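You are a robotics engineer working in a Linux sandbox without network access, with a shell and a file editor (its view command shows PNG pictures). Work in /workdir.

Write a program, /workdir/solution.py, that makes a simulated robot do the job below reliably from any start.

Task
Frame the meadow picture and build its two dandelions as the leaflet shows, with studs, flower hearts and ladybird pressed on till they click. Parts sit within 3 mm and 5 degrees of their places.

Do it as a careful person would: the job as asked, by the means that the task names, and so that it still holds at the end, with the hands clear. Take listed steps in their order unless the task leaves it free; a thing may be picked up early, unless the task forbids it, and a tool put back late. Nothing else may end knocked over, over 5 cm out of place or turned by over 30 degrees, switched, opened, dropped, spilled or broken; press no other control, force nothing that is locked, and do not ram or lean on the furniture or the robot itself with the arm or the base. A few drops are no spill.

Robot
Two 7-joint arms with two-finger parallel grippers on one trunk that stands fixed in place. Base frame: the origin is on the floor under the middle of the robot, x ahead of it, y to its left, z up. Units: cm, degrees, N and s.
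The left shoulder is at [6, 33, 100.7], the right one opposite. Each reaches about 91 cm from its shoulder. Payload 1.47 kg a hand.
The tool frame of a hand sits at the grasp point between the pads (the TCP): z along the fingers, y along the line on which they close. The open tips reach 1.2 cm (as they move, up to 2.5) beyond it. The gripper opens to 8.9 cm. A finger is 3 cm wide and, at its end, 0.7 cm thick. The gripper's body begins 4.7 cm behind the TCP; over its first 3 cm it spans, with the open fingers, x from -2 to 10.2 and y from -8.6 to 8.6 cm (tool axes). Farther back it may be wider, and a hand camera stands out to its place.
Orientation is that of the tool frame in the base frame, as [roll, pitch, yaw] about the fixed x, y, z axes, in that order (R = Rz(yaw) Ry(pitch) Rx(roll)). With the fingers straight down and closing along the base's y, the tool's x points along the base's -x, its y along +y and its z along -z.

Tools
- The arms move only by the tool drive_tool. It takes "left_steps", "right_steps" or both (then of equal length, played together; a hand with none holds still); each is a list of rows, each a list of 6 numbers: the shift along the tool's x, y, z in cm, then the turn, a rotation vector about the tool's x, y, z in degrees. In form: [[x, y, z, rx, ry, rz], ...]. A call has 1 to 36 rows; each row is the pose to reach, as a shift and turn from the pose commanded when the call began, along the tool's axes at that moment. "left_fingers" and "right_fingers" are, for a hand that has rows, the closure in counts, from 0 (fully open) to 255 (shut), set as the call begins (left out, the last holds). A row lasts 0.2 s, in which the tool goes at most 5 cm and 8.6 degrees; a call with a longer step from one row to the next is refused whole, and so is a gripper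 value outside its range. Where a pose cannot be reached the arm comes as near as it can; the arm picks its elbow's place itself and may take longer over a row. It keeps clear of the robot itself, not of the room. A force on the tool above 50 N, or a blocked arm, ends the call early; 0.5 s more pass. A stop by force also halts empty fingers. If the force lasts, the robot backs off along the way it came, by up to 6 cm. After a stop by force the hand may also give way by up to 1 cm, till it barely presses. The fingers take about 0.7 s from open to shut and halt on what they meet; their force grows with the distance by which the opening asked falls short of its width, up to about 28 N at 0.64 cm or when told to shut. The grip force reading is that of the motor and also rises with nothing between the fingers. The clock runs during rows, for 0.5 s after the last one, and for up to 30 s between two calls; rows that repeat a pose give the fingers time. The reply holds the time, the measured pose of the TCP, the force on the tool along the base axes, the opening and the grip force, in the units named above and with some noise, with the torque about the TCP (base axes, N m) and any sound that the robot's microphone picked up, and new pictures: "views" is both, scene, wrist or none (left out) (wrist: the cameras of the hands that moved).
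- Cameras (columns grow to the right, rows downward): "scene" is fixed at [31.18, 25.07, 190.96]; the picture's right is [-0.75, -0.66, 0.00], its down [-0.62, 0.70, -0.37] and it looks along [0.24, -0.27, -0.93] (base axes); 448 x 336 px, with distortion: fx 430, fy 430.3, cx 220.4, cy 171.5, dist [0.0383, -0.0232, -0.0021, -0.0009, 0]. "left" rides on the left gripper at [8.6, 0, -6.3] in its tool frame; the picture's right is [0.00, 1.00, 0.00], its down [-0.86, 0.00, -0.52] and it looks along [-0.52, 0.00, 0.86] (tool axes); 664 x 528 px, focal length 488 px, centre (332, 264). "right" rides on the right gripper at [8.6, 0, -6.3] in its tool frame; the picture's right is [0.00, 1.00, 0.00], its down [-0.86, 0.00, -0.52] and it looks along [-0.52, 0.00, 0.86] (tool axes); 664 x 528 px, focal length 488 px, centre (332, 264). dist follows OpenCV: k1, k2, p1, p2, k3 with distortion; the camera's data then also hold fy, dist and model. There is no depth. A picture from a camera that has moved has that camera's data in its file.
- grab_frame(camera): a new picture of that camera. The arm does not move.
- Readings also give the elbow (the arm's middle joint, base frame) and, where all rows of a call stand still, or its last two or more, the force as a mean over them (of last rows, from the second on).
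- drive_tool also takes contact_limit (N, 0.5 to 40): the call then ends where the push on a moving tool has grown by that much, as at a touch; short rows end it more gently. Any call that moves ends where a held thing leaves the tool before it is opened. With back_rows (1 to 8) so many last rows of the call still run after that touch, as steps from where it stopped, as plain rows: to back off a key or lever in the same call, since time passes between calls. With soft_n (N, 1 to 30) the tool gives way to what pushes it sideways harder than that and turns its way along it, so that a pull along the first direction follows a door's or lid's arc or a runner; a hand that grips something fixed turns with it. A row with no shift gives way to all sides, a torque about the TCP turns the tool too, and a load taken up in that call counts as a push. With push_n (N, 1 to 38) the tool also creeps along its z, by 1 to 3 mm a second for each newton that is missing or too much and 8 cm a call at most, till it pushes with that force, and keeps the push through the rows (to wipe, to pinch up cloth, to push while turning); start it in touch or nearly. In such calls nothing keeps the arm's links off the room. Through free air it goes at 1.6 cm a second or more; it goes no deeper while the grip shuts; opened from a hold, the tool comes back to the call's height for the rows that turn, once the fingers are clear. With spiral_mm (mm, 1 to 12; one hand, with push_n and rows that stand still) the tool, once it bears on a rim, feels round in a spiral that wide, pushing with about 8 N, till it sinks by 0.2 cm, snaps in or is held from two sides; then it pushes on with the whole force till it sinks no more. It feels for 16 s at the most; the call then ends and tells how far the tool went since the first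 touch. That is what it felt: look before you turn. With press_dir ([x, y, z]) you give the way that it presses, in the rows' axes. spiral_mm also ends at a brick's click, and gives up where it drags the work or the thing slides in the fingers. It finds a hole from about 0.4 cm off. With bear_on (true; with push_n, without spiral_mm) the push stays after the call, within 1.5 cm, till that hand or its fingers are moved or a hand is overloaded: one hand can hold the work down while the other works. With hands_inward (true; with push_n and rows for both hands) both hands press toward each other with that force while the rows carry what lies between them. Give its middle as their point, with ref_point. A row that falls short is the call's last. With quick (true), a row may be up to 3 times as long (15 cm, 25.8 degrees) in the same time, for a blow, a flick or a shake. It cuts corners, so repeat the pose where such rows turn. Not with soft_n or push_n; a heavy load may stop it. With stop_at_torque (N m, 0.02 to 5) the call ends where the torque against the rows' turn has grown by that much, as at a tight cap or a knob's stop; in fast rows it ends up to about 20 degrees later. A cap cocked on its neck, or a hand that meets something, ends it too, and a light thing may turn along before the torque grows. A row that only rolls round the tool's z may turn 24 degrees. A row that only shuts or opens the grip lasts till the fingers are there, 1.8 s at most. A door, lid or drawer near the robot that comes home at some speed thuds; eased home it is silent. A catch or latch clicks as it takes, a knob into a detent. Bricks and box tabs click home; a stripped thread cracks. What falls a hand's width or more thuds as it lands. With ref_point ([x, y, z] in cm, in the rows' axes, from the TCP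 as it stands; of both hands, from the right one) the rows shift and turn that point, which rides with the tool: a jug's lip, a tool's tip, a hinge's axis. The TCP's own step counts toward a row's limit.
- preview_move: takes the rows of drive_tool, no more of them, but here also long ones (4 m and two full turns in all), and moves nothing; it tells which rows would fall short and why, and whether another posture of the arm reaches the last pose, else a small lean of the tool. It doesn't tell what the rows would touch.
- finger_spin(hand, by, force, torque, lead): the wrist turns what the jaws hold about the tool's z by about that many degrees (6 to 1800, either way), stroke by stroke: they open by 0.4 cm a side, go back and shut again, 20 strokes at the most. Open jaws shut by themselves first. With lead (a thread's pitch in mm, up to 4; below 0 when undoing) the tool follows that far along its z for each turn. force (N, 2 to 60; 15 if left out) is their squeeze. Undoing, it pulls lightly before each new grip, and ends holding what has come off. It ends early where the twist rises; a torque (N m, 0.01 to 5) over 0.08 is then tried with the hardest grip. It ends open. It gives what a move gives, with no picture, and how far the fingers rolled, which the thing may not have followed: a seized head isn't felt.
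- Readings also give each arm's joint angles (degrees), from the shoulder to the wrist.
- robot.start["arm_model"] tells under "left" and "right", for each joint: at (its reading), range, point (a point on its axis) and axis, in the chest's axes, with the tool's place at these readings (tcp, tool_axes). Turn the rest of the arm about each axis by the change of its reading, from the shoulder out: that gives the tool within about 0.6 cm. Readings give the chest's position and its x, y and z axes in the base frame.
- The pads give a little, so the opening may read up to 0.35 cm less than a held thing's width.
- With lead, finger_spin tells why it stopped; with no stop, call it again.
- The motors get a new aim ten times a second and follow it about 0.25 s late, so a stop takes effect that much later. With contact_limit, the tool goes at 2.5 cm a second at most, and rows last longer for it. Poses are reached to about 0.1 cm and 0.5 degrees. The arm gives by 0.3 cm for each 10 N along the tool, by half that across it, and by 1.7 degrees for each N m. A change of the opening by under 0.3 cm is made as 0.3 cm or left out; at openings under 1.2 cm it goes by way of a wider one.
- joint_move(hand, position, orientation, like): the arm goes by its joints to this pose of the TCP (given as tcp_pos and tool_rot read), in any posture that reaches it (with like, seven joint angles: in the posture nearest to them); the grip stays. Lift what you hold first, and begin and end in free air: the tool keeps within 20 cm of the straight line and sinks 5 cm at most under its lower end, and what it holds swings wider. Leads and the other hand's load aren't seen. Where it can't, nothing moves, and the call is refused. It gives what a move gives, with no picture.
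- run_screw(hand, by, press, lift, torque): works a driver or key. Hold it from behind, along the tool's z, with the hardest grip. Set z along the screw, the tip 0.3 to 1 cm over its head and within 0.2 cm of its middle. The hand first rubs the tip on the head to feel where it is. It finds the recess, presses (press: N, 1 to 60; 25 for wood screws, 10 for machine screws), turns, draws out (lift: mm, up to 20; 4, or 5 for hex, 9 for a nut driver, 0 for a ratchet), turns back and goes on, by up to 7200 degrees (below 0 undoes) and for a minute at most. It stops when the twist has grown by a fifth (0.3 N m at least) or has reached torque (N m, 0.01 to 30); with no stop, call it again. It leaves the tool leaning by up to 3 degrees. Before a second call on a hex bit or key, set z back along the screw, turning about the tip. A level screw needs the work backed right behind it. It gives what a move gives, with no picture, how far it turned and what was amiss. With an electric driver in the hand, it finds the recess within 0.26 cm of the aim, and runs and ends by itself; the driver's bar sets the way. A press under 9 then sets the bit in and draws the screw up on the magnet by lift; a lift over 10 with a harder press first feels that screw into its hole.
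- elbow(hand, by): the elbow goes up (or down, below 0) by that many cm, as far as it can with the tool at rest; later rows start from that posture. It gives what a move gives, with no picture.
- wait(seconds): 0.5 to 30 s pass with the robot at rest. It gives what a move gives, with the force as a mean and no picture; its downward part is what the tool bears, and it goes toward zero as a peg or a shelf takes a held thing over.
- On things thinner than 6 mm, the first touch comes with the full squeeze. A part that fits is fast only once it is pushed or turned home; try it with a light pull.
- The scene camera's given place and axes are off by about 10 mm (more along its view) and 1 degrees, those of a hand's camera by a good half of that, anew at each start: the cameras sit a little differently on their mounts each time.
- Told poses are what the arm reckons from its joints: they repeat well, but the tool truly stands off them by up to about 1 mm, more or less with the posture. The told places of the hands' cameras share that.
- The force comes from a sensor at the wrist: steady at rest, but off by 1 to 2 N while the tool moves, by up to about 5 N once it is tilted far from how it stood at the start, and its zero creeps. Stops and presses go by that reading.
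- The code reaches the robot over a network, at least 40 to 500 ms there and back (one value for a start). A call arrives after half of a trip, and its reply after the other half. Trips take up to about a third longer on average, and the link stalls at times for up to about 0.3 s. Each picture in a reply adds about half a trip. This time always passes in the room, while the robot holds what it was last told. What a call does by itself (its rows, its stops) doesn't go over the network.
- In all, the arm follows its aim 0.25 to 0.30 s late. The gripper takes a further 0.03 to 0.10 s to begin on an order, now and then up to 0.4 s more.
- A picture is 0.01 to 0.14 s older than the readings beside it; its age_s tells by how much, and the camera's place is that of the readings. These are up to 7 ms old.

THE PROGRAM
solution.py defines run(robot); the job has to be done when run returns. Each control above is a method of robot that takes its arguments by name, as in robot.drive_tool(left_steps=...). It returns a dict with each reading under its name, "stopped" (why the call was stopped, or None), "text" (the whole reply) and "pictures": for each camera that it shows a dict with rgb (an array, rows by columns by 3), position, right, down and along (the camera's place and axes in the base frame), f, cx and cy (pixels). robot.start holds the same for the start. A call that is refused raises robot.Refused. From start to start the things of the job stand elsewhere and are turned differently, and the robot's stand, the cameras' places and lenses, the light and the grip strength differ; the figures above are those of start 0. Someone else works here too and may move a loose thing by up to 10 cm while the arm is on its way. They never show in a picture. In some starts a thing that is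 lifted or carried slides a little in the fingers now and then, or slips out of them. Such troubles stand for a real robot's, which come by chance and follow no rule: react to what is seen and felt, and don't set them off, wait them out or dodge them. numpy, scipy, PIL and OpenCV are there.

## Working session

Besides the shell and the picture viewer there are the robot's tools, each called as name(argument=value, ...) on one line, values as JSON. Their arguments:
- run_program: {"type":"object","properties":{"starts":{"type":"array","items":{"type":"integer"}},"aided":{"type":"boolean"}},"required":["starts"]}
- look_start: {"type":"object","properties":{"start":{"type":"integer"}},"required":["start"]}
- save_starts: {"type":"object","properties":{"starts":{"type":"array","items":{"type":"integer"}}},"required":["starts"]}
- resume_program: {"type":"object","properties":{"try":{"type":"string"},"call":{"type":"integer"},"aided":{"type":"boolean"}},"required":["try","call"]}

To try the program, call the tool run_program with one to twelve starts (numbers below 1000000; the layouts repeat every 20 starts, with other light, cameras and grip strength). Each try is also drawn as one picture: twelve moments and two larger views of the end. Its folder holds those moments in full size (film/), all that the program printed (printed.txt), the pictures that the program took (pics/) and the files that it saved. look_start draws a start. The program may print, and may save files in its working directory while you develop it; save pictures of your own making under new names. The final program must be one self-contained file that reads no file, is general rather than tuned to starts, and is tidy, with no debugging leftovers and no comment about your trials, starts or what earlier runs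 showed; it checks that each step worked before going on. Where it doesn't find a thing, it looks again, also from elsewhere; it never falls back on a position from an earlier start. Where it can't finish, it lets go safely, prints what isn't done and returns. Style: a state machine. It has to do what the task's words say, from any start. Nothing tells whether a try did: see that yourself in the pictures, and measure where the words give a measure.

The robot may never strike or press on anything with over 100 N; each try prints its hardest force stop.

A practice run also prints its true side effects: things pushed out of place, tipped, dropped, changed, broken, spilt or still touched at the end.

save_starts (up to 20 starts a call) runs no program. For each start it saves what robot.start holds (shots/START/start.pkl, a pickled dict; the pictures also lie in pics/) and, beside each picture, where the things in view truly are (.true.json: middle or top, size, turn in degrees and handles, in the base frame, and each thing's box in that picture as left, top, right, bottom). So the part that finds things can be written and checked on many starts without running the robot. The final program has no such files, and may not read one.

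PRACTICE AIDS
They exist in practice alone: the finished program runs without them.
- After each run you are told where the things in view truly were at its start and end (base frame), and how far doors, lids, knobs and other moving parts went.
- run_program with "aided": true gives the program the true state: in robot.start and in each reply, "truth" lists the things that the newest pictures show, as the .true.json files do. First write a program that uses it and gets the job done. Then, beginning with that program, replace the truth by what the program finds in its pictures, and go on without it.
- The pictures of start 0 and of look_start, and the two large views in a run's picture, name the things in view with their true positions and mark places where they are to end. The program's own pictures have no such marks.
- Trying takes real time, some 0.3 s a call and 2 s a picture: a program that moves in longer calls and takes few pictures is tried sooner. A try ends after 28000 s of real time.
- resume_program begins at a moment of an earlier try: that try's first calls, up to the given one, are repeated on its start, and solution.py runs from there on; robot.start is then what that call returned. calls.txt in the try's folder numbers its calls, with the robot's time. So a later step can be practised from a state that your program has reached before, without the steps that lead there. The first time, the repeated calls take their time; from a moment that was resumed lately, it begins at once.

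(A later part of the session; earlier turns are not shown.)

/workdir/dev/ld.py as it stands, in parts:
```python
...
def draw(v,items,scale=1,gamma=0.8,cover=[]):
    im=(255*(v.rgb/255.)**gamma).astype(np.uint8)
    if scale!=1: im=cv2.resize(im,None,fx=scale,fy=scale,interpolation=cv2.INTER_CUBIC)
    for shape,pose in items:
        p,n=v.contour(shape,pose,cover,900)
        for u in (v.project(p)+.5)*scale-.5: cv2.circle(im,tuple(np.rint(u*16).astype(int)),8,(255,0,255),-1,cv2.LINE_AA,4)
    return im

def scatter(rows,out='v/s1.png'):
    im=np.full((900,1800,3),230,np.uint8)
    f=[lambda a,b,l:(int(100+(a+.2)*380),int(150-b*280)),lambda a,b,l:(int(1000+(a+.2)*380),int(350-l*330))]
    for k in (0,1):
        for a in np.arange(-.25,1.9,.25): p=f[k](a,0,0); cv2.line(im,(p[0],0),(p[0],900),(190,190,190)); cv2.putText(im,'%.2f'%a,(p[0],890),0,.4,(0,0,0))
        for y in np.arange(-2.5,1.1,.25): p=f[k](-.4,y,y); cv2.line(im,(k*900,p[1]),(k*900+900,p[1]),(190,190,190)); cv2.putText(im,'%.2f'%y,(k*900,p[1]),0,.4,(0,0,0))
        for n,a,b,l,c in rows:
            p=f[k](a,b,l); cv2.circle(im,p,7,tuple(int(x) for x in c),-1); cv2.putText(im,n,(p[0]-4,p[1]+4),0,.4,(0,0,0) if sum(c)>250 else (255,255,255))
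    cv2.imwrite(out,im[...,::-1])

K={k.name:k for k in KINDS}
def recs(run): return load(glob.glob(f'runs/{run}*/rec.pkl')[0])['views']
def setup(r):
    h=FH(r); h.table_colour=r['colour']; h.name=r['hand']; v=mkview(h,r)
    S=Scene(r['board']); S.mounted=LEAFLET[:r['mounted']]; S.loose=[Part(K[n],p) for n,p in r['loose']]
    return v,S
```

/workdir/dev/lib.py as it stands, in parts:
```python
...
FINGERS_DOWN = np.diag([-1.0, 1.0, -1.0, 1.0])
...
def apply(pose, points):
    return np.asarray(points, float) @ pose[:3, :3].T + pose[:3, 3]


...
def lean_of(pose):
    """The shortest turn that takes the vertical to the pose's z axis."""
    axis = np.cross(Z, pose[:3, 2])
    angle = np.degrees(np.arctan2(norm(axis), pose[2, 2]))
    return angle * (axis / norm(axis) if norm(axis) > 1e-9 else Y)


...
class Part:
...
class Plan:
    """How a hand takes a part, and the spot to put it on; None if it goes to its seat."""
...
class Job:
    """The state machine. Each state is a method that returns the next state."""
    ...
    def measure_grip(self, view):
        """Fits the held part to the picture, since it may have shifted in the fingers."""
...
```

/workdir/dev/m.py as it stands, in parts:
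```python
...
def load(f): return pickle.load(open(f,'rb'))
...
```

```bash
cd /workdir && grep -n -B8 -A10 "did not go onto" runs/022_start0/printed.txt | cut -c1-220; echo ------; grep -n -B6 -A10 "did not go onto" runs/022_start2/printed.txt | cut -c1-220 | head -40; echo -----; grep -n -B6 -A10 "did not go onto" runs/022_start5/printed.txt | cut -c1-220 | head -40
```

```text
97-    insert 0.04 2.65 [0.05, -0.02] [0.06, -0.1, 0.03]
98-    board 0.85 [-0.05, -0.01, -0.04] 0.04 pegs 0.7 [0.01, 0.0, 0.0]
99-    check yellow wide ring (left flower) 1.0 [0.04, -0.01, -0.0] 0.61
100-PICK white wide ring [61.1 20.1] left wind 178 lean 0 cost 3.7 spot None | call 306 pic 59 t 612 real 324
101-    width 4.64
102-    grip 0.95 [-0.47, -0.01, -0.13] [0.0, -3.29, 0.0]
103-    board 0.95 [0.05, -0.02, 0.02] 0.04 pegs 0.97 [-0.02, 0.0, 0.0]
104-    insert 2.24 2.65 [0.01, -0.01] [-0.18, 0.08, 0.02]
105:MOUNT: the white wide ring did not go onto its peg
106-RECOVER | call 320 pic 61 t 636 
107-    grip 1.0 [0.05, -0.01, -0.06] [-0.0, -0.55, 0.0]
108-    board 0.92 [0.01, -0.02, -0.0] -0.02 pegs 0.95 [-0.01, 0.0, 0.0]
109-    insert 2.33 2.65 [-0.05, -0.01] [-0.19, 0.08, -0.09]
110-    # 326 drive_tool stopped in row 2 (left hand): it sank and bears again, or is held from two sides; the commanded pose is now the measured one [('the left tool went since the first touch', [-0.34, 0.18, -2.21])]
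111-    spiral 0.12 [-0.4, 0.17]
112-    board 0.84 [0.03, 0.01, 0.0] -0.03 pegs 0.95 [-0.02, 0.01, 0.0]
113-    check white wide ring (right flower) 1.0 [0.02, 0.05, 0.02] 0.22
114-PICK orange small ring [69.4 24.3] left wind 173 lean 0 cost 3.5 spot None | call 329 pic 63 t 654 real 350
115-    width 3.28
------
27-    check long rail (far side) 0.92 [0.02, -0.04, 0.15] 0.79
28-PICK short rail [ 76.1 -22.1] right wind 179 lean 14 cost 3.3 spot None | call 134 pic 32 t 304 real 188
29-    width 2.6
30-    grip 0.97 [0.08, -0.01, 0.01] [-0.05, 0.77, 0.06]
31-    board 0.91 [-0.07, 0.04, -0.01] -0.01 pegs 0.99 [0.02, -0.01, 0.0]
32-    insert 0.43 2.65 [0.02, 0.05] [-0.05, 0.33, -0.19]
33:MOUNT: the short rail did not go onto its peg
34-RECOVER | call 148 pic 34 t 332 
35-    grip 0.97 [-0.03, 0.02, -0.04] [-0.03, -1.2, 0.28]
36-    board 0.92 [-0.01, -0.02, 0.06] 0.18 pegs 1.0 [-0.01, 0.01, 0.0]
37-    insert 0.06 2.65 [0.03, -0.07] [-0.11, -0.47, -0.21]
38-    board 0.94 [-0.01, 0.01, -0.01] -0.11 pegs 0.99 [0.0, -0.0, 0.0]
39-    check short rail (right side) 0.76 [0.05, 0.06, 0.24] 0.54
40-PICK short rail [ 77.2 -27.8] right wind 176 lean 14 cost 6.0 spot None | call 156 pic 36 t 348 real 206
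41-    width 2.6
42-    grip 0.95 [-0.01, 0.01, -0.03] [-0.09, -0.26, 0.32]
43-    board 0.82 [0.08, 0.0, 0.05] -0.4 pegs 0.95 [-0.0, -0.0, 0.0]
-----
27-    check long rail (far side) 0.8 [0.01, -0.0, 0.05] 0.42
28-PICK short rail [ 67.3 -16.9] right wind 166 lean 0 cost 1.7 spot None | call 126 pic 30 t 259 real 179
29-    width 2.59
30-    grip 0.92 [-0.1, 0.0, 0.08] [0.41, 0.35, -0.32]
31-    board 0.53 [0.0, -0.02, 0.02] 0.45 pegs 0.58 [-0.0, -0.01, 0.0]
32-    insert 1.46 2.65 [-0.02, -0.01] [-0.01, -0.35, 0.12]
33:MOUNT: the short rail did not go onto its peg
34-RECOVER | call 145 pic 32 t 292 
35-    grip 0.87 [0.0, 0.01, 0.01] [0.25, 0.11, 0.07]
36-    board 0.74 [-0.0, -0.04, 0.0] 0.13 pegs 0.72 [0.02, -0.0, 0.0]
37-    insert 1.53 2.65 [0.0, 0.02] [-0.06, -0.16, -0.04]
38:MOUNT: the short rail did not go onto its peg
39-RECOVER | call 151 pic 33 t 302 
40-    grip 0.89 [0.0, 0.01, 0.01] [0.22, 0.05, 0.06]
41-    board 0.71 [-0.01, 0.02, -0.01] 0.08 pegs 0.66 [0.02, -0.01, 0.0]
42-    insert 0.02 2.65 [0.02, 0.01] [0.12, -0.11, -0.07]
43-    board 0.72 [0.14, 0.03, 0.01] -0.24 pegs 0.98 [-0.05, -0.02, 0.0]
44-    check short rail (right side) 0.81 [0.04, 0.04, -0.02] 0.57
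45-PICK short rail [ 63.7 -30.9] right wind 264 lean 0 cost 5.7 spot None | call 159 pic 35 t 316 real 205
46-    width 2.59
47-    grip 0.89 [-0.08, 0.01, 0.05] [0.27, 0.19, -0.09]
48-    board 0.92 [-0.04, 0.01, 0.03] 0.39 pegs 0.7 [-0.01, 0.0, 0.0]
```

```bash
cd /workdir && head -50 runs/022_start1/printed.txt | cut -c1-220; ls runs/022_start1 | head -60 | tr '\n' ' '; for r in runs/022_*; do echo $r; grep -h "insert\|spiral" $r/printed.txt | awk '{printf "%s %s|", substr($1,1,1), $2}'; echo; done
```

```text
FIND_BOARD | call 0 pic 0 t 0 
CALIBRATE | call 3 pic 1 t 8 
    cal [0.17, 0.29, 0.2, 0.22] [61.67, -3.57, 73.75] -0.07 [-0.43, -0.11, 0.43]
    cal [0.2, 0.33, 0.22, 0.2, 0.21, 0.23] [61.67, -3.57, 73.92] 0.08 [-0.45, -0.02, 0.27]
    cal [0.17, 0.31, 0.14, 0.17] [61.75, -3.48, 73.85] -0.03 [-0.11, -0.57, 0.43]
    cal [0.23, 0.36, 0.26, 0.31, 0.26, 0.23] [61.74, -3.48, 74.01] 0.06 [-0.19, -0.5, 0.28]
PICK long rail [47.6 -0.3] left wind 306 lean 0 cost 1.4 spot None | call 67 pic 21 t 159 real 119
    width 2.61
    grip 0.83 [0.06, 0.01, 0.03] [0.06, 0.66, -0.0]
    board 0.86 [0.04, 0.01, -0.06] 0.06 pegs 1.0 [0.01, -0.01, 0.0]
    insert -0.0 2.65 [0.06, -0.03] [0.26, -0.16, -0.12]
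    board 0.68 [0.04, -0.05, 0.01] -0.13 pegs 0.77 [-0.02, -0.01, 0.0]
    check long rail (near side) 0.87 [0.02, 0.03, 0.04] 0.39
SLIDE | call 83 pic 24 t 194 [-4.5, 0.0, 0.0]
    board 0.91 [-0.05, 0.1, -0.06] 0.09 pegs 0.98 [-0.02, -0.01, 0.0]
    width 2.61
    board 0.73 [0.1, -0.04, -0.01] 0.08 pegs 0.99 [-0.02, -0.01, 0.0]
    slid [0.08, 0.01, 0.0] -0.01
PICK long rail [40.8 -1.1] left wind 147 lean 0 cost 3.8 spot None | call 93 pic 26 t 214 real 145
PICK: the fingers met something at the long rail
RECOVER | call 98 pic 27 t 224 
PICK long rail [40.8 -1. ] left wind 147 lean 0 cost 3.8 spot None | call 100 pic 27 t 227 real 151
PICK: the long rail is not where it was
RECOVER | call 103 pic 28 t 231 
SEARCH | call 105 pic 28 t 235 ['long rail']
SEARCH | call 152 pic 42 t 323 ['long rail']
PICK long rail [38.1 -8.4] left wind 163 lean 0 cost 4.1 spot None | call 171 pic 47 t 362 real 224
    width 2.61
    grip 0.78 [-0.04, -0.01, 0.05] [-0.01, 0.22, -0.11]
    board 0.91 [0.01, -0.02, 0.01] -0.04 pegs 1.0 [0.0, 0.0, 0.0]
    insert -0.01 2.65 [0.05, 0.02] [0.12, -0.09, -0.16]
    board 0.82 [0.01, 0.05, 0.04] -0.12 pegs 0.92 [-0.01, -0.0, 0.0]
    check long rail (far side) 0.89 [0.02, 0.0, -0.02] 0.31
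PICK short rail [ 53.5 -21.8] left wind 37 lean 0 cost 1.3 spot None | call 187 pic 50 t 395 real 239
    width 2.61
    grip 0.87 [0.02, -0.0, -0.08] [0.01, -0.24, -0.0]
    board 0.72 [-0.04, -0.02, -0.01] -0.2 pegs 0.95 [0.04, 0.01, 0.0]
    insert 0.03 2.65 [0.01, -0.08] [0.21, -0.14, 0.28]
    board 0.83 [-0.1, -0.07, 0.08] 0.27 pegs 0.89 [0.02, 0.01, 0.0]
    check short rail (right side) 0.82 [0.08, -0.01, -0.02] 0.6
PICK short rail [ 55.4 -28.7] right wind 175 lean 0 cost 4.9 spot None | call 202 pic 53 t 429 real 253
    width 2.61
    grip 0.9 [-0.02, 0.03, -0.1] [0.31, -0.76, 0.22]
    board 0.92 [0.08, -0.05, 0.1] 0.05 pegs 0.83 [-0.01, 0.02, 0.0]
    insert -0.08 2.65 [0.01, 0.04] [0.09, 0.25, 0.07]
    board 0.62 [0.05, -0.03, 0.07] -0.07 pegs 1.0 [-0.04, 0.02, 0.0]
    check short rail (left side) 0.87 [0.02, 0.04, -0.05] 0.47
PICK stud [ 50.1 -34. ] right wind 181 lean 0 cost 2.6 spot None | call 224 pic 56 t 472 real 271
    width 1.89
    grip 0.99 [0.01, 0.02, -0.11] [0.0, -3.29, 0.0]
calls.txt ck_100.pkl ck_105.pkl ck_171.pkl ck_187.pkl ck_202.pkl ck_224.pkl ck_244.pkl ck_264.pkl ck_285.pkl ck_310.pkl ck_332.pkl ck_348.pkl ck_364.pkl ck_381.pkl ck_397.pkl ck_412.pkl ck_429.pkl ck_449.pkl ck_469.pkl ck_478.pkl ck_498.pkl ck_509.pkl ck_67.pkl ck_83.pkl ck_93.pkl dbg_022.jpg dbg_023.jpg dbg_048.jpg dbg_049.jpg dbg_051.jpg dbg_052.jpg dbg_054.jpg dbg_055.jpg dbg_057.jpg dbg_058.jpg dbg_060.jpg dbg_061.jpg dbg_063.jpg dbg_064.jpg dbg_066.jpg dbg_067.jpg dbg_069.jpg dbg_070.jpg dbg_073.jpg dbg_074.jpg dbg_076.jpg dbg_077.jpg dbg_079.jpg dbg_080.jpg dbg_082.jpg dbg_083.jpg dbg_085.jpg dbg_086.jpg dbg_088.jpg dbg_089.jpg dbg_091.jpg dbg_092.jpg dbg_095.jpg dbg_096.jpg runs/022_start0
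i -0.03|i 0.01|i 0.12|i 0.07|i 0.29|i 0.22|i 0.26|i 0.3|i -0.02|i 0.0|i 0.04|i 2.24|i 2.33|s 0.12|i -0.07|
runs/022_start1
i -0.0|i -0.01|i 0.03|i -0.08|i 0.29|i 0.15|i 0.27|i 0.17|i -0.02|i -0.02|i -0.03|i 0.01|i -0.12|i -0.04|i 0.35|i 0.25|i 0.37|
runs/022_start2
i 0.02|i -0.05|i 0.43|i 0.06|i -0.05|i 0.25|i 0.24|i 0.28|i 0.14|i -0.06|i -0.02|i -0.04|i -0.04|i -0.03|i 0.03|i 0.22|i 0.22|
runs/022_start4
i 0.01|i -0.03|i -0.06|i -0.03|i 0.97|s 0.3|i 0.28|i 0.53|s 0.22|i 0.19|i -0.01|i -0.03|i -0.06|i -0.03|i 0.02|i -0.03|i 0.27|i 0.23|i 0.15|
runs/022_start5
i 0.15|i -0.01|i 1.46|i 1.53|i 0.02|i -0.08|i 0.35|i 0.25|i 0.3|i 0.22|i -0.09|i -0.04|i -0.01|i -0.0|i -0.06|
runs/022_start6
i 0.0|i 0.22|i 0.02|i 0.03|i 0.42|i 0.28|i 0.33|i 0.21|i -0.06|i -0.03|i -0.04|i -0.03|i -0.04|i -0.02|i 0.19|i 0.15|i 0.71|s 0.09|
```

```bash
cd /workdir && cat dev/m.py | head -40; cat > dev/sh.py <<'E'
# sh.py RUN i j k ... : sheet of recorded views with the known parts drawn
from ld import *
R=recs(sys.argv[1]); ims=[]
for k in map(int,sys.argv[2:]):
    r=R[k]
    if r['board'] is None: ims.append(r['rgb']); continue
    v,S=setup(r); im=draw(v,[(S.assembly,S.board)]+[(p.kind.shape,p.pose) for p in S.loose],gamma=.75)
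    cv2.putText(im,f"{k} {r['state']} {r['kind']}",(5,20),0,.6,(255,255,0),2); ims.append(im)
while len(ims)%2 and len(ims)>1: ims.append(ims[0]*0)
cv2.imwrite('v/s1.png',(np.vstack([np.hstack(ims[i:i+2]) for i in range(0,len(ims),2)]) if len(ims)>1 else ims[0])[...,::-1])
E
python3 dev/sh.py 022_start1 25 26 27 28; sed -n 93,106p runs/022_start1/calls.txt | cut -c1-250
```

```text
import pickle,cv2,numpy as np,sys
def load(f): return pickle.load(open(f,'rb'))
def sheet(ims,cols,out,scale=1,gamma=1):
    h=max(i.shape[0] for i in ims); w=max(i.shape[1] for i in ims)
    ims=[np.pad(i,((0,h-i.shape[0]),(0,w-i.shape[1]),(0,0))) for i in ims]
    while len(ims)%cols: ims.append(ims[0]*0)
    S=np.vstack([np.hstack(ims[k:k+cols]) for k in range(0,len(ims),cols)])
    if gamma!=1: S=(255*(S/255.)**gamma).astype(np.uint8)
    if scale!=1: S=cv2.resize(S,None,fx=scale,fy=scale,interpolation=cv2.INTER_AREA if scale<1 else cv2.INTER_CUBIC)
    cv2.imwrite(out,S[...,::-1])
93 214.1 s drive_tool
94 217.0 s drive_tool
95 218.4 s joint_move
96 219.3 s drive_tool
97 222.3 s drive_tool
98 224.4 s drive_tool
99 226.0 s drive_tool
100 227.3 s drive_tool
101 229.4 s drive_tool
102 230.5 s joint_move
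103 231.4 s drive_tool
104 234.0 s drive_tool
105 234.9 s drive_tool
106 236.6 s drive_tool
```

View /workdir/v/s1.png

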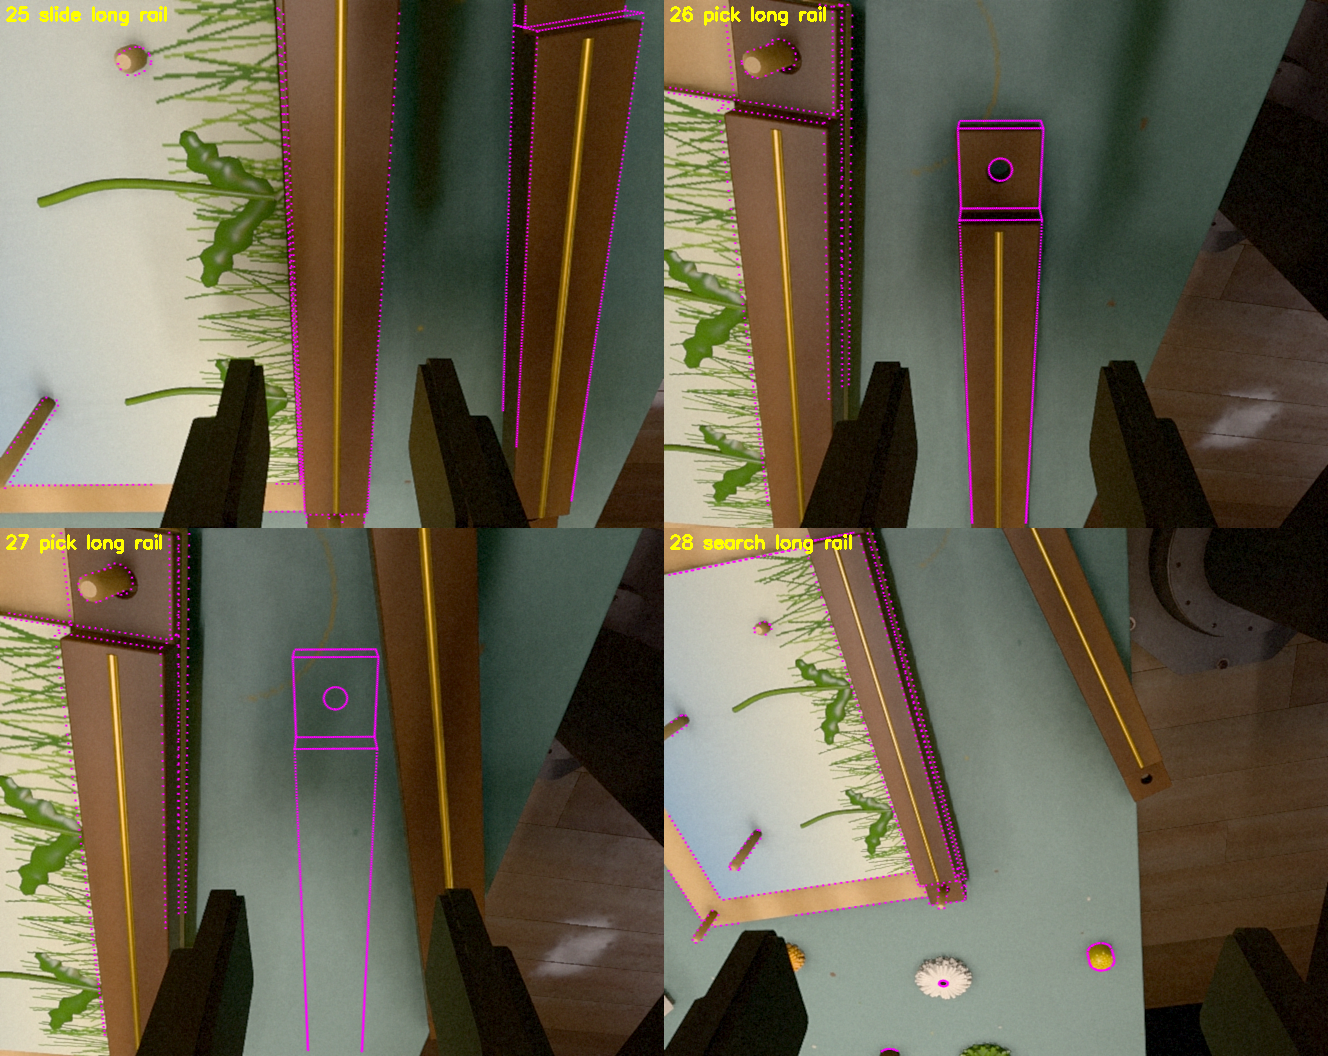

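```bash
cd /workdir && cat > dev/t18.py <<'E'
# in-hand truth at hover pictures
from ld import *
import os
def things(t): return t['things'] if isinstance(t,dict) else t
for run in [os.path.basename(x) for a in sys.argv[1:] for x in sorted(glob.glob(f'runs/{a}*'))]:
    D=load(f'runs/{run}/rec.pkl'); R=D['views']; T=dict(D['truth'])
    print(run)
    for k,r in enumerate(R):
        if r['state']!='mount' or r['grip'] is None: continue
        v,S=setup(r); kind=K[r['kind']]; held=v.tool@r['grip']
        want=apply(held,Z*kind.height/2); t=min(things(T[k]),key=lambda t:norm(t['centre']-want))
        print('  ',k,r['hand'][0],kind.name,t['name'],'true-exp (tool)',(v.tool[:3,:3].T@(t['centre']-want)).round(2),t['size'],{a:b for a,b in t.items() if a not in('name','centre','size','box','top','yaw')})
E
python3 dev/t18.py 022_start0 022_start5 022_start4 | cut -c1-200
```

```text
022_start0
   22 l long rail long frame rail true-exp (tool) [ 0.03  0.02 -0.04] [26.0, 2.6, 1.8] {'tilt': 0, 'foot_top_z': [80.8, 82.7]}
   28 l long rail long frame rail true-exp (tool) [ 0.02 -0.04  0.17] [26.0, 2.6, 1.8] {'tilt': 0, 'foot_top_z': [80.7, 82.6]}
   31 r short rail short frame rail true-exp (tool) [0.02 0.04 0.27] [20.0, 2.6, 1.8] {'tilt': 3, 'foot_top_z': [79.9, 82.8]}
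   34 r short rail short frame rail true-exp (tool) [ 0.01 -0.05  0.16] [20.0, 2.6, 1.8] {'tilt': 6, 'foot_top_z': [80.5, 82.6]}
   37 r stud corner stud true-exp (tool) [-0.05 -0.   -0.05] [1.9, 1.9, 1.4] {'tilt': 0, 'foot_top_z': [80.9, 82.3]}
   42 r stud corner stud true-exp (tool) [0.05 0.04 0.02] [1.9, 1.9, 1.4] {'tilt': 0, 'foot_top_z': [80.8, 82.2]}
   45 r stud corner stud true-exp (tool) [-0.07  0.02  0.01] [1.9, 1.9, 1.4] {'tilt': 0, 'foot_top_z': [80.8, 82.2]}
   48 r stud corner stud true-exp (tool) [-0.04 -0.01 -0.01] [1.9, 1.9, 1.4] {'tilt': 0, 'foot_top_z': [80.8, 82.2]}
   51 l calyx calyx true-exp (tool) [-0.05  0.09  0.11] [5.5, 5.5, 0.9] {'tilt': 0, 'foot_top_z': [80.8, 81.7]}
   54 l calyx calyx true-exp (tool) [-0.01 -0.05  0.12] [5.5, 5.5, 0.9] {'tilt': 0, 'foot_top_z': [80.8, 81.7]}
   57 l yellow wide ring wide petal ring true-exp (tool) [-0.16  0.02  0.11] [4.7, 4.7, 0.9] {'tilt': 0, 'foot_top_z': [80.7, 81.6]}
   60 l white wide ring wide petal ring true-exp (tool) [ 0.01  0.04 -0.43] [4.7, 4.7, 0.9] {'tilt': 0, 'foot_top_z': [81.4, 82.3]}
   61 l white wide ring wide petal ring true-exp (tool) [ 0.43 -0.04 -0.38] [4.7, 4.7, 0.9] {'tilt': 3, 'foot_top_z': [81.1, 82.4]}
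   64 l orange small ring small petal ring true-exp (tool) [-0.13  0.06  0.04] [3.3, 3.3, 0.9] {'tilt': 0, 'foot_top_z': [80.8, 81.7]}
022_start5
   22 l long rail long frame rail true-exp (tool) [ 0.1  -0.03  0.37] [26.0, 2.6, 1.8] {'tilt': 3, 'foot_top_z': [79.9, 82.9]}
   28 l long rail long frame rail true-exp (tool) [0.04 0.03 0.06] [26.0, 2.6, 1.8] {'tilt': 0, 'foot_top_z': [80.8, 82.7]}
   31 r short rail short frame rail true-exp (tool) [-0.12 -0.04  0.06] [20.0, 2.6, 1.8] {'tilt': 0, 'foot_top_z': [80.8, 82.6]}
   32 r short rail short frame rail true-exp (tool) [ 0.02 -0.02  0.01] [20.0, 2.6, 1.8] {'tilt': 0, 'foot_top_z': [80.8, 82.7]}
   33 r short rail short frame rail true-exp (tool) [ 0.04 -0.04 -0.04] [20.0, 2.6, 1.8] {'tilt': 1, 'foot_top_z': [80.8, 82.7]}
   36 r short rail short frame rail true-exp (tool) [0.03 0.05 0.07] [20.0, 2.6, 1.8] {'tilt': 0, 'foot_top_z': [80.8, 82.7]}
   39 r stud corner stud true-exp (tool) [-0.17 -0.01  0.  ] [1.9, 1.9, 1.4] {'tilt': 0, 'foot_top_z': [80.8, 82.2]}
   42 r stud corner stud true-exp (tool) [-0.02 -0.04  0.1 ] [1.9, 1.9, 1.4] {'tilt': 0, 'foot_top_z': [80.7, 82.1]}
   47 r stud corner stud true-exp (tool) [-0.14 -0.05  0.03] [1.9, 1.9, 1.4] {'tilt': 0, 'foot_top_z': [80.8, 82.2]}
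   50 r stud corner stud true-exp (tool) [-0.02 -0.06  0.15] [1.9, 1.9, 1.4] {'tilt': 2, 'foot_top_z': [80.7, 82.2]}
   53 l calyx calyx true-exp (tool) [-0.09  0.    0.1 ] [5.5, 5.5, 0.9] {'tilt': 0, 'foot_top_z': [80.8, 81.7]}
   57 l calyx calyx true-exp (tool) [-0.04 -0.02 -0.02] [5.5, 5.5, 0.9] {'tilt': 0, 'foot_top_z': [80.9, 81.8]}
   60 l yellow wide ring wide petal ring true-exp (tool) [-0.09 -0.02  0.03] [4.7, 4.7, 0.9] {'tilt': 0, 'foot_top_z': [80.8, 81.7]}
   63 l white wide ring wide petal ring true-exp (tool) [-0.03  0.03 -0.01] [4.7, 4.7, 0.9] {'tilt': 0, 'foot_top_z': [80.8, 81.7]}
   66 l orange small ring small petal ring true-exp (tool) [-0.07  0.02  0.04] [3.3, 3.3, 0.9] {'tilt': 0, 'foot_top_z': [80.7, 81.6]}
022_start4
   25 r long rail long frame rail true-exp (tool) [-0.03  0.01 -0.01] [26.0, 2.6, 1.8] {'tilt': 0, 'foot_top_z': [80.8, 82.6]}
   32 l long rail long frame rail true-exp (tool) [-0.07 -0.02  0.  ] [26.0, 2.6, 1.8] {'tilt': 0, 'foot_top_z': [80.8, 82.6]}
   35 r short rail short frame rail true-exp (tool) [ 0.02  0.08 -0.02] [20.0, 2.6, 1.8] {'tilt': 0, 'foot_top_z': [80.8, 82.6]}
   38 r short rail short frame rail true-exp (tool) [ 0.04 -0.04  0.02] [20.0, 2.6, 1.8] {'tilt': 0, 'foot_top_z': [80.8, 82.6]}
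   41 r stud corner stud true-exp (tool) [ 0.01 -0.05 -0.02] [1.9, 1.9, 1.4] {'tilt': 0, 'foot_top_z': [80.8, 82.2]}
   44 r stud corner stud true-exp (tool) [-0.03 -0.06 -0.02] [1.9, 1.9, 1.4] {'tilt': 0, 'foot_top_z': [80.8, 82.2]}
   47 l stud corner stud true-exp (tool) [-0.06  0.02  0.01] [1.9, 1.9, 1.4] {'tilt': 0, 'foot_top_z': [80.8, 82.2]}
   51 l stud corner stud true-exp (tool) [0.06 0.   0.01] [1.9, 1.9, 1.4] {'tilt': 0, 'foot_top_z': [80.7, 82.1]}
   55 l calyx calyx true-exp (tool) [-0.05  0.04 -0.05] [5.5, 5.5, 0.9] {'tilt': 0, 'foot_top_z': [80.8, 81.7]}
   59 l calyx calyx true-exp (tool) [ 0.02 -0.04 -0.05] [5.5, 5.5, 0.9] {'tilt': 0, 'foot_top_z': [80.8, 81.7]}
   62 l yellow wide ring wide petal ring true-exp (tool) [ 0.02 -0.03 -0.1 ] [4.7, 4.7, 0.9] {'tilt': 0, 'foot_top_z': [80.8, 81.7]}
   65 l white wide ring wide petal ring true-exp (tool) [-0.01  0.02 -0.03] [4.7, 4.7, 0.9] {'tilt': 0, 'foot_top_z': [80.8, 81.7]}
   68 l orange small ring small petal ring true-exp (tool) [-0.06  0.02 -0.1 ] [3.3, 3.3, 0.9] {'tilt': 0, 'foot_top_z': [80.8, 81.7]}
   71 l grey small ring small petal ring true-exp (tool) [ 0.02 -0.06 -0.06] [3.3, 3.3, 0.9] {'tilt': 0, 'foot_top_z': [80.8, 81.7]}
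   74 l yellow heart flower heart true-exp (tool) [ 0.03 -0.05 -0.03] [2.0, 2.0, 1.5] {'tilt': 0, 'foot_top_z': [80.8, 82.3]}
   77 l brown heart flower heart true-exp (tool) [ 0.01 -0.06 -0.08] [2.0, 2.0, 1.5] {'tilt': 0, 'foot_top_z': [80.8, 82.3]}
   80 l ladybird ladybird button true-exp (tool) [ 0.02 -0.   -0.02] [2.2, 2.2, 1.6] {'tilt': 0, 'foot_top_z': [80.8, 82.4]}
```

```bash
cd /workdir && python3 -c "
import cv2,numpy as np
ims=[cv2.imread(f'runs/022_start0/dbg_{k:03d}.jpg') for k in (57,60,61,62)]
cv2.imwrite('v/s1.png',np.vstack([np.hstack(ims[:2]),np.hstack(ims[2:])]))"
```

```text
(no output)
```

View /workdir/v/s1.png

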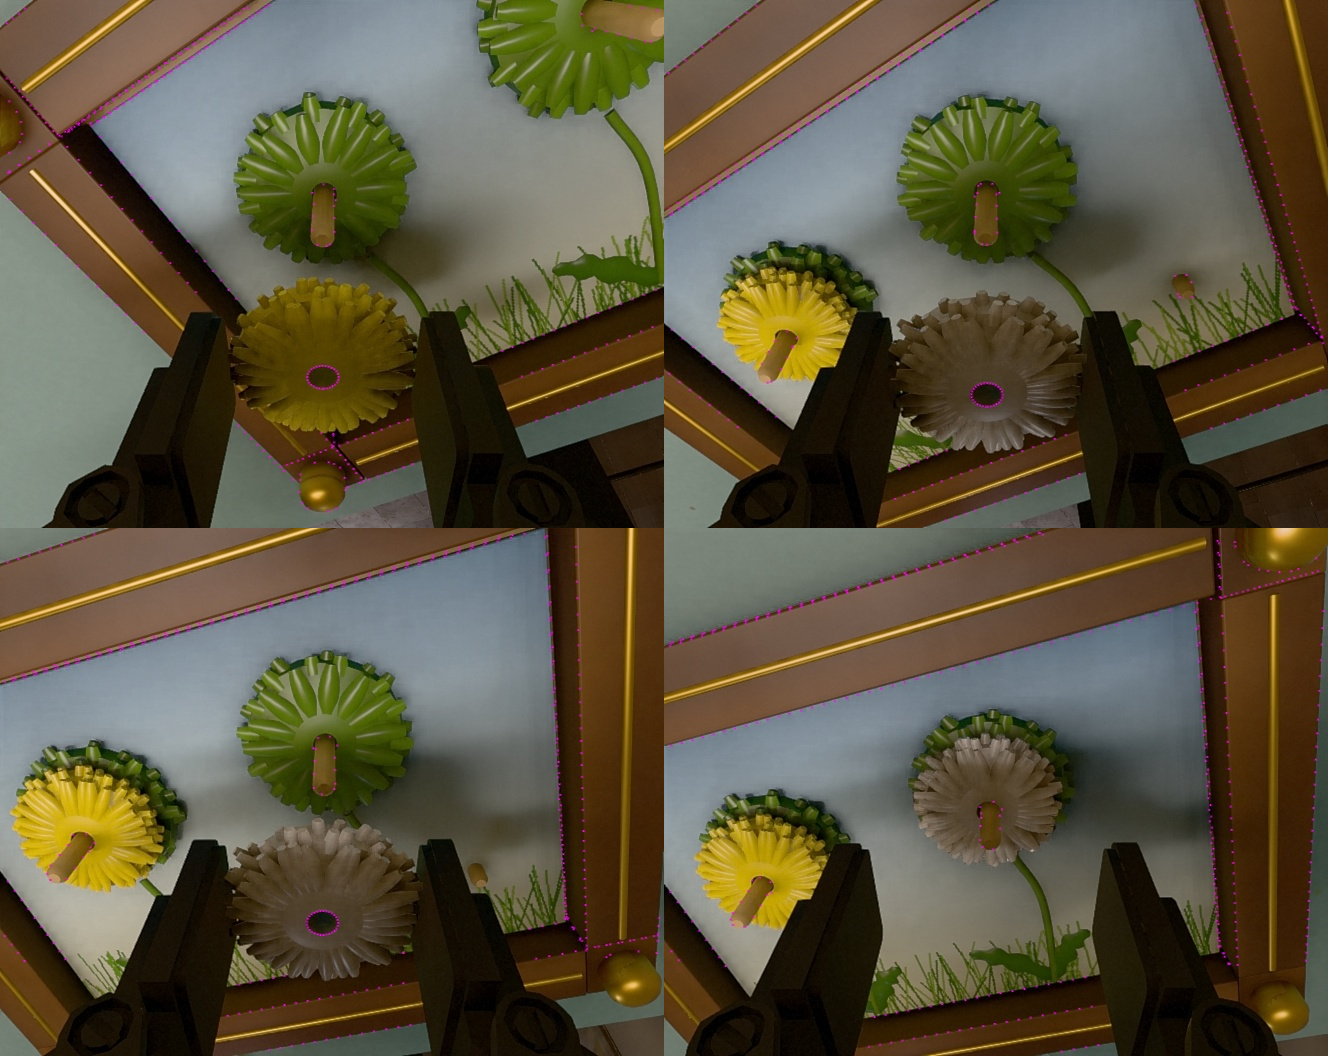

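```bash
cd /workdir && python3 -c "
import cv2,numpy as np
ims=[cv2.imread(f'runs/022_start5/dbg_{k:03d}.jpg') for k in (31,33)]+[cv2.imread(f'runs/022_start2/dbg_{k:03d}.jpg') for k in (33,35)]
cv2.imwrite('v/s1.png',cv2.resize(np.vstack([np.hstack(ims[:2]),np.hstack(ims[2:])]),None,fx=1.4,fy=1.4))"; python3 dev/t18.py 022_start2 | cut -c1-200 | head -8
```

```text
022_start2
   24 r long rail long frame rail true-exp (tool) [ 0.08 -0.06  0.04] [26.0, 2.6, 1.8] {'tilt': 0, 'foot_top_z': [80.7, 82.6]}
   30 r long rail long frame rail true-exp (tool) [ 0.13  0.04 -0.04] [26.0, 2.6, 1.8] {'tilt': 0, 'foot_top_z': [80.8, 82.6]}
   33 r short rail short frame rail true-exp (tool) [0.09 0.06 0.06] [20.0, 2.6, 1.8] {'tilt': 0, 'foot_top_z': [80.7, 82.6]}
   34 r short rail short frame rail true-exp (tool) [ 0.08  0.05 -0.13] [20.0, 2.6, 1.8] {'tilt': 3, 'foot_top_z': [80.4, 83.1]}
   37 r short rail short frame rail true-exp (tool) [ 0.13  0.03 -0.03] [20.0, 2.6, 1.8] {'tilt': 0, 'foot_top_z': [80.8, 82.6]}
   40 r stud corner stud true-exp (tool) [-0.   -0.01 -0.07] [1.9, 1.9, 1.4] {'tilt': 0, 'foot_top_z': [80.8, 82.2]}
   44 r stud corner stud true-exp (tool) [ 0.03 -0.04 -0.09] [1.9, 1.9, 1.4] {'tilt': 1, 'foot_top_z': [80.8, 82.2]}
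```

View /workdir/v/s1.png

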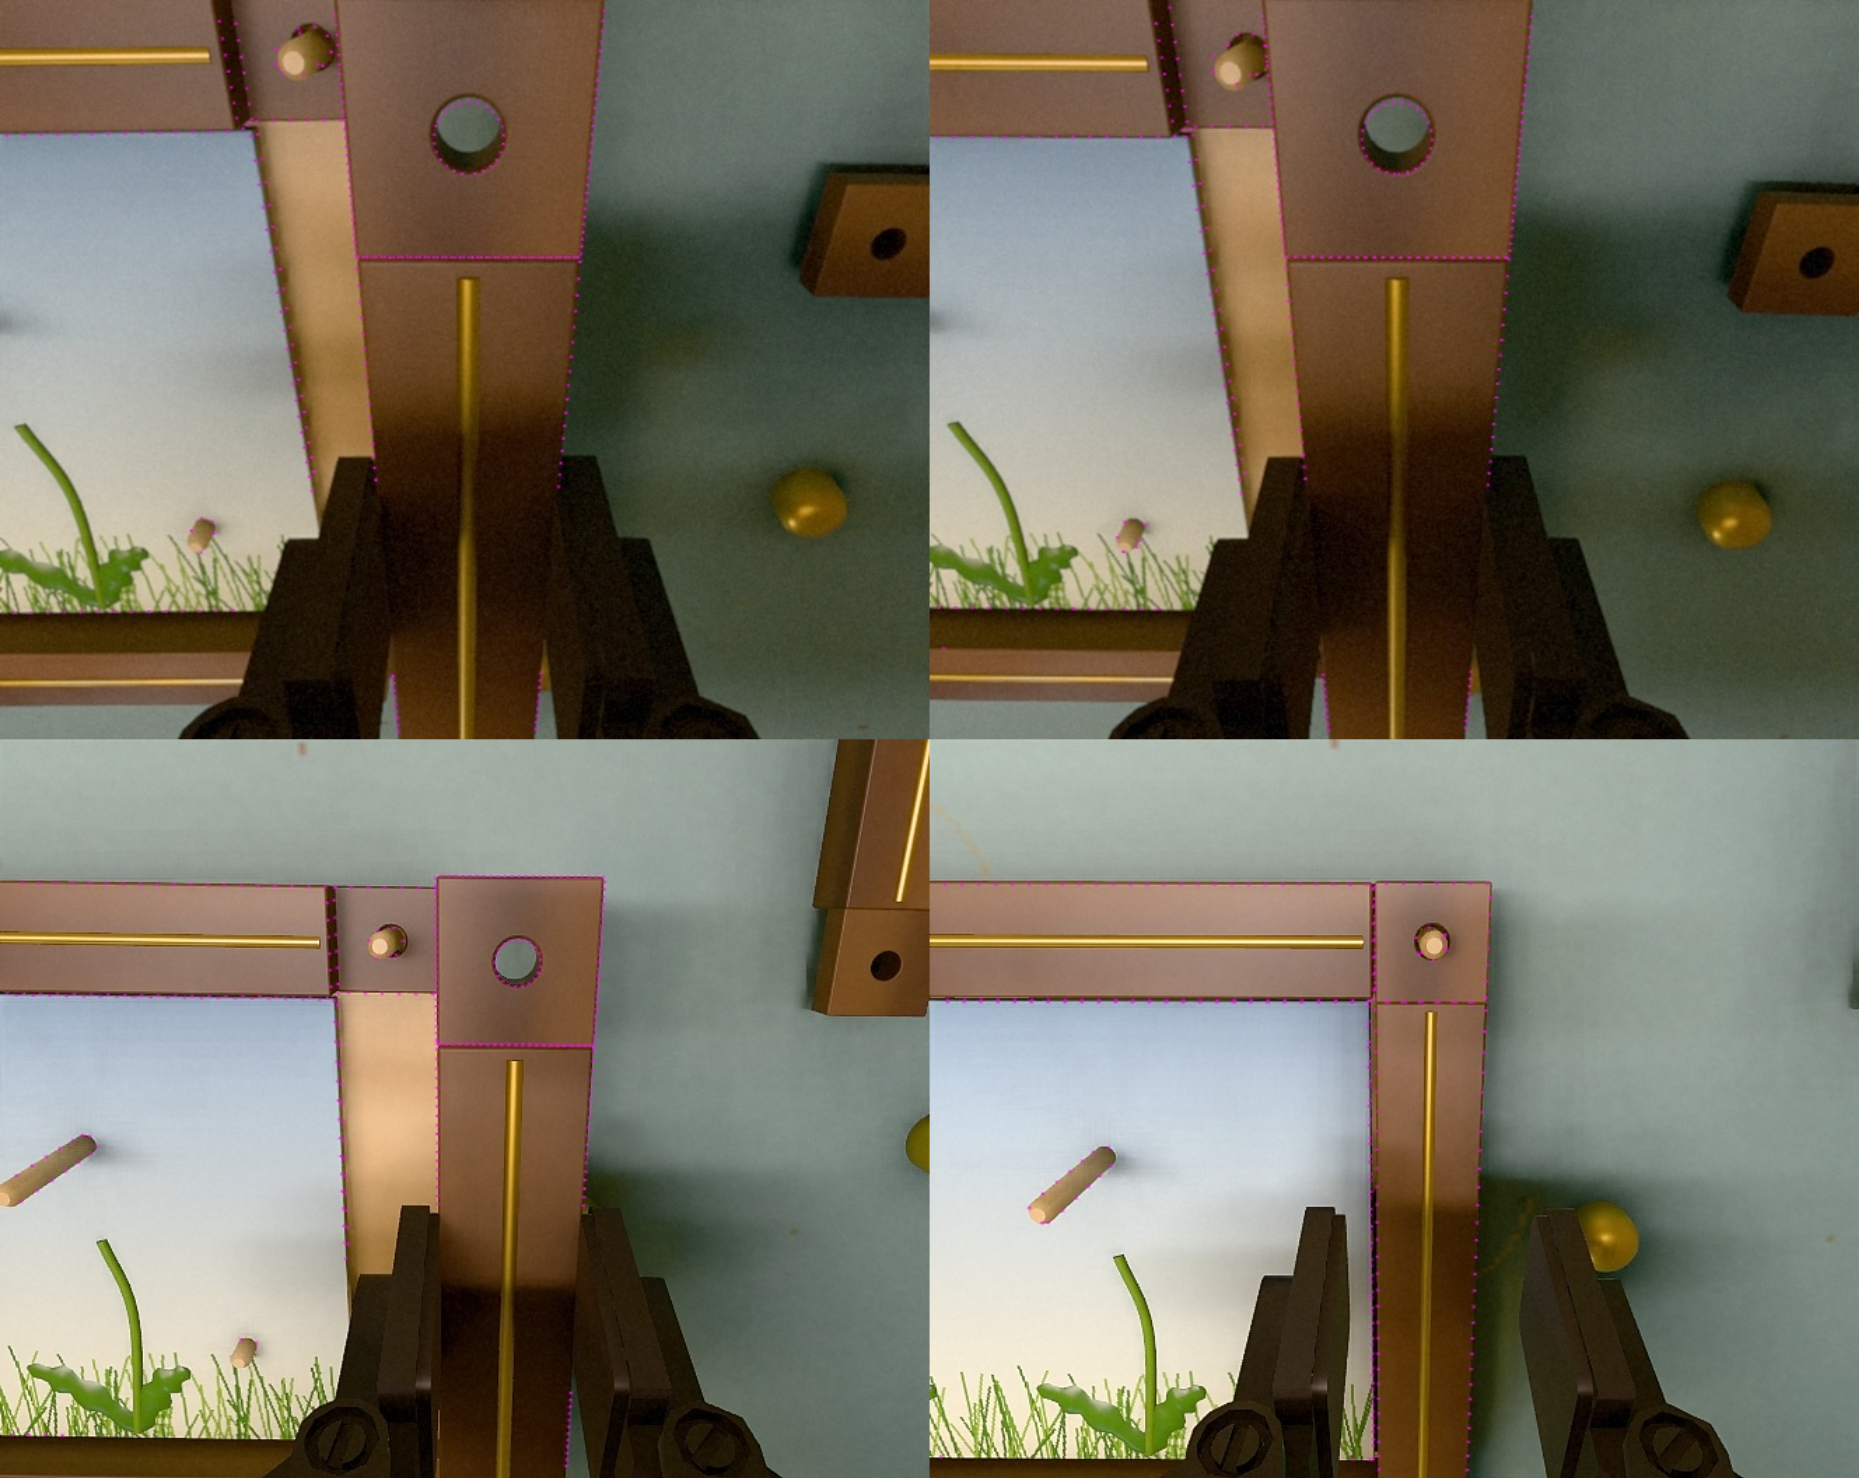

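```bash
cd /workdir && grep -B5 -A4 "spiral " runs/022_start4/printed.txt runs/022_start6/printed.txt -h | cut -c1-200; cat > dev/t19.py <<'E'
# error of the in-hand fit against the truth, relative to the peg
from ld import *
import os
def things(t): return t['things'] if isinstance(t,dict) else t
class J: pass
for run in [os.path.basename(x) for a in sys.argv[1:] for x in sorted(glob.glob(f'runs/{a}*'))]:
    D=load(f'runs/{run}/rec.pkl'); R=D['views']; T=dict(D['truth'])
    print(run)
    for k,r in enumerate(R):
        if r['state']!='mount' or r['grip'] is None: continue
        v,S=setup(r); kind=K[r['kind']]
        if kind.is_rail or not kind.clicks: continue
        j=J(); j.plan=Plan(None,Part(kind,None),None,r['grip'],0); Job.measure_grip(j,v); held=v.tool@j.plan.grip
        want=apply(held,Z*kind.height/2); t=min(things(T[k]),key=lambda t:norm(t['centre']-want)); w0=apply(v.tool@r['grip'],Z*kind.height/2)
        print('  ',k,r['hand'][0],kind.name,'true-fit',(v.tool[:3,:3].T@(t['centre']-want)).round(2),'true-exp',(v.tool[:3,:3].T@(t['centre']-w0)).round(2),'lean',round(norm(lean_of(held)),1),t['tilt'],'pitch',round(norm(lean_of(v.tool@FINGERS_DOWN))))
E
python3 dev/t19.py 022 | cut -c1-200
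```

```text
    width 1.85
    grip 0.96 [0.05, -0.02, -0.08] [0.0, -2.01, -0.0]
    board 0.77 [-0.11, -0.13, -0.09] 0.4 pegs 0.64 [-0.0, -0.01, 0.0]
    insert 0.97 0.85 [0.01, 0.01] [-0.18, -0.09, -0.01]
    # 216 drive_tool stopped in row 2 (right hand): it sank and bears again, or is held from two sides; the commanded pose is now the measured one [('the right tool went since the first touch', [0.25,
    spiral 0.3 [0.27, -0.0]
    board 0.88 [0.0, -0.06, -0.08] 0.4 pegs 0.71 [-0.01, -0.01, 0.0]
    check stud (near right corner) 0.91 [0.1, 0.05, 0.15] 0.29
    press 20.0 True [0.07, 0.05, 0.08] [-0.7, -0.8, 0.0]
PICK stud [ 58.6 -24.4] right wind 186 lean 0 cost 2.4 spot None | call 222 pic 43 t 511 real 260
--
    width 1.87
    grip 0.98 [-0.03, -0.01, -0.01] [0.0, -0.59, 0.0]
    board 0.85 [-0.1, 0.1, -0.07] 0.23 pegs 0.0 [0.0, 0.0, 0.0]
    insert 0.53 0.85 [0.01, -0.0] [0.13, 0.03, -0.04]
    # 260 drive_tool None [('the left tool went since the first touch', [0.0, -0.04, 0.0])]
    spiral 0.22 [0.1, -0.06]
    board 0.87 [-0.07, -0.15, -0.06] -0.81 pegs 0.0 [0.0, 0.0, 0.0]
    check stud (near left corner) 0.96 [-0.02, -0.0, 0.12] 0.54
    press 20.0 True [-0.04, 0.01, 0.11] [-0.2, -0.4, 0.8]
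PICK stud [ 56.4 -30.1] right wind 177 lean 0 cost 0.2 spot [ 54. -17.] | call 266 pic 49 t 613 real 312
--
    width 2.2
    grip 0.73 [0.13, -0.0, -0.13] [0.0, 2.7, -0.0]
    board 0.79 [0.04, 0.09, 0.07] 0.25 pegs 1.0 [0.03, -0.04, 0.0]
    insert 0.71 0.85 [0.01, -0.04] [0.2, 0.01, -0.11]
    # 394 drive_tool stopped in row 2 (right hand): it sank and bears again, or is held from two sides; the commanded pose is now the measured one [('the right tool went since the first touch', [0.01,
    spiral 0.09 [0.02, 0.21]
    board 0.73 [0.05, 0.31, 0.02] -0.35 pegs 0.0 [0.0, 0.0, 0.0]
    check ladybird (meadow) 0.93 [-0.0, -0.03, 0.03] 0.39
    heading -0.0
RESTORE | call 397 pic 74 t 747 
022_start0
   37 r stud true-fit [-0.07  0.01  0.03] true-exp [-0.05 -0.   -0.05] lean 2.7 0 pitch 0
   42 r stud true-fit [-0.    0.06  0.04] true-exp [0.05 0.04 0.02] lean 0.2 0 pitch 0
   45 r stud true-fit [-0.09  0.03  0.04] true-exp [-0.07  0.02  0.01] lean 1.0 0 pitch 0
   48 r stud true-fit [-0.08  0.02  0.08] true-exp [-0.04 -0.01 -0.01] lean 2.0 0 pitch 0
022_start1
   57 r stud true-fit [-0.03 -0.03 -0.04] true-exp [ 0.02 -0.01 -0.15] lean 3.4 0 pitch 0
   60 r stud true-fit [-0.02 -0.05 -0.14] true-exp [-0.12 -0.03 -0.09] lean 0.4 0 pitch 0
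   63 r stud true-fit [-0.07 -0.04 -0.04] true-exp [ 0.07 -0.03 -0.12] lean 3.0 0 pitch 0
   66 r stud true-fit [ 0.01 -0.   -0.05] true-exp [ 0.05 -0.01 -0.12] lean 1.2 0 pitch 7
   88 l yellow heart true-fit [-0.2   0.05  0.14] true-exp [-0.08  0.07  0.01] lean 2.9 0 pitch 0
   91 l brown heart true-fit [-0.07  0.09  0.03] true-exp [-0.01  0.09 -0.03] lean 1.8 1 pitch 0
   95 r ladybird true-fit [-2.99 -6.56  2.36] true-exp [-2.87 -6.55  2.24] lean 2.8 0 pitch 0
   96 r ladybird true-fit [-3.64 -5.2   3.74] true-exp [-3.57 -5.2   3.68] lean 2.0 0 pitch 3
022_start2
   40 r stud true-fit [-0.01 -0.02 -0.03] true-exp [-0.   -0.01 -0.07] lean 0.7 0 pitch 0
   44 r stud true-fit [-0.06 -0.03  0.03] true-exp [ 0.03 -0.04 -0.09] lean 1.8 1 pitch 0
   47 r stud true-fit [-0.08 -0.01  0.01] true-exp [ 0.04 -0.02 -0.07] lean 1.7 0 pitch 0
   50 r stud true-fit [-0.06 -0.04 -0.05] true-exp [-0.11 -0.05 -0.05] lean 0.4 0 pitch 14
   72 l yellow heart true-fit [-0.11  0.02  0.02] true-exp [-0.09  0.04 -0.08] lean 1.2 1 pitch 0
   75 l brown heart true-fit [-0.01 -0.02  0.04] true-exp [ 0.01  0.   -0.  ] lean 1.9 1 pitch 0
   79 r ladybird true-fit [-3.14 -6.73  2.16] true-exp [-2.99 -6.74  2.01] lean 1.7 0 pitch 7
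022_start4
   41 r stud true-fit [-0.06 -0.03  0.06] true-exp [ 0.01 -0.05 -0.02] lean 2.1 0 pitch 0
   44 r stud true-fit [-0.1  -0.03  0.08] true-exp [-0.03 -0.06 -0.02] lean 2.5 0 pitch 0
   47 l stud true-fit [-0.04  0.03  0.03] true-exp [-0.06  0.02  0.01] lean 0.7 0 pitch 0
   51 l stud true-fit [-0.03  0.02  0.01] true-exp [0.06 0.   0.01] lean 1.4 0 pitch 0
   74 l yellow heart true-fit [-0.04 -0.04  0.04] true-exp [ 0.03 -0.05 -0.03] lean 1.3 0 pitch 0
   77 l brown heart true-fit [-0.02 -0.05 -0.02] true-exp [ 0.01 -0.06 -0.08] lean 1.3 0 pitch 0
   80 l ladybird true-fit [-0.09  0.01  0.07] true-exp [ 0.02 -0.   -0.02] lean 2.4 0 pitch 0
022_start5
   39 r stud true-fit [-0.14 -0.02  0.02] true-exp [-0.17 -0.01  0.  ] lean 1.3 0 pitch 0
   42 r stud true-fit [-0.11 -0.04  0.14] true-exp [-0.02 -0.04  0.1 ] lean 1.3 0 pitch 0
   47 r stud true-fit [-0.12 -0.06  0.09] true-exp [-0.14 -0.05  0.03] lean 0.6 0 pitch 0
   50 r stud true-fit [-0.08 -0.06  0.09] true-exp [-0.02 -0.06  0.15] lean 0.4 2 pitch 0
022_start6
   34 r stud true-fit [-0.09  0.09  0.11] true-exp [-0.02  0.08  0.  ] lean 2.0 0 pitch 0
   37 r stud true-fit [-0.09  0.03  0.05] true-exp [-0.04  0.01  0.01] lean 0.4 0 pitch 0
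   40 r stud true-fit [-0.05  0.13  0.04] true-exp [ 0.    0.12 -0.08] lean 2.8 1 pitch 0
   45 r stud true-fit [-0.02  0.05  0.02] true-exp [-0.03  0.05 -0.01] lean 1.1 0 pitch 0
   66 l yellow heart true-fit [-0.1  -0.06  0.04] true-exp [-0.1  -0.04  0.05] lean 0.4 0 pitch 0
   69 l brown heart true-fit [-0.06 -0.03  0.01] true-exp [-0.04 -0.01 -0.04] lean 1.8 1 pitch 0
   72 r ladybird true-fit [-3.06 -6.74  2.58] true-exp [-2.9  -6.74  2.45] lean 3.0 0 pitch 0
```

```bash
cd /workdir && python3 -c "
import cv2,numpy as np
ims=[cv2.imread(f'runs/022_start4/dbg_{k:03d}.jpg') for k in (41,47,48)]+[cv2.imread(f'runs/022_start6/dbg_{k:03d}.jpg') for k in (72,)]
cv2.imwrite('v/s1.png',cv2.resize(np.vstack([np.hstack(ims[:2]),np.hstack(ims[2:])]),None,fx=1.4,fy=1.4))"
```

```text
(no output)
```

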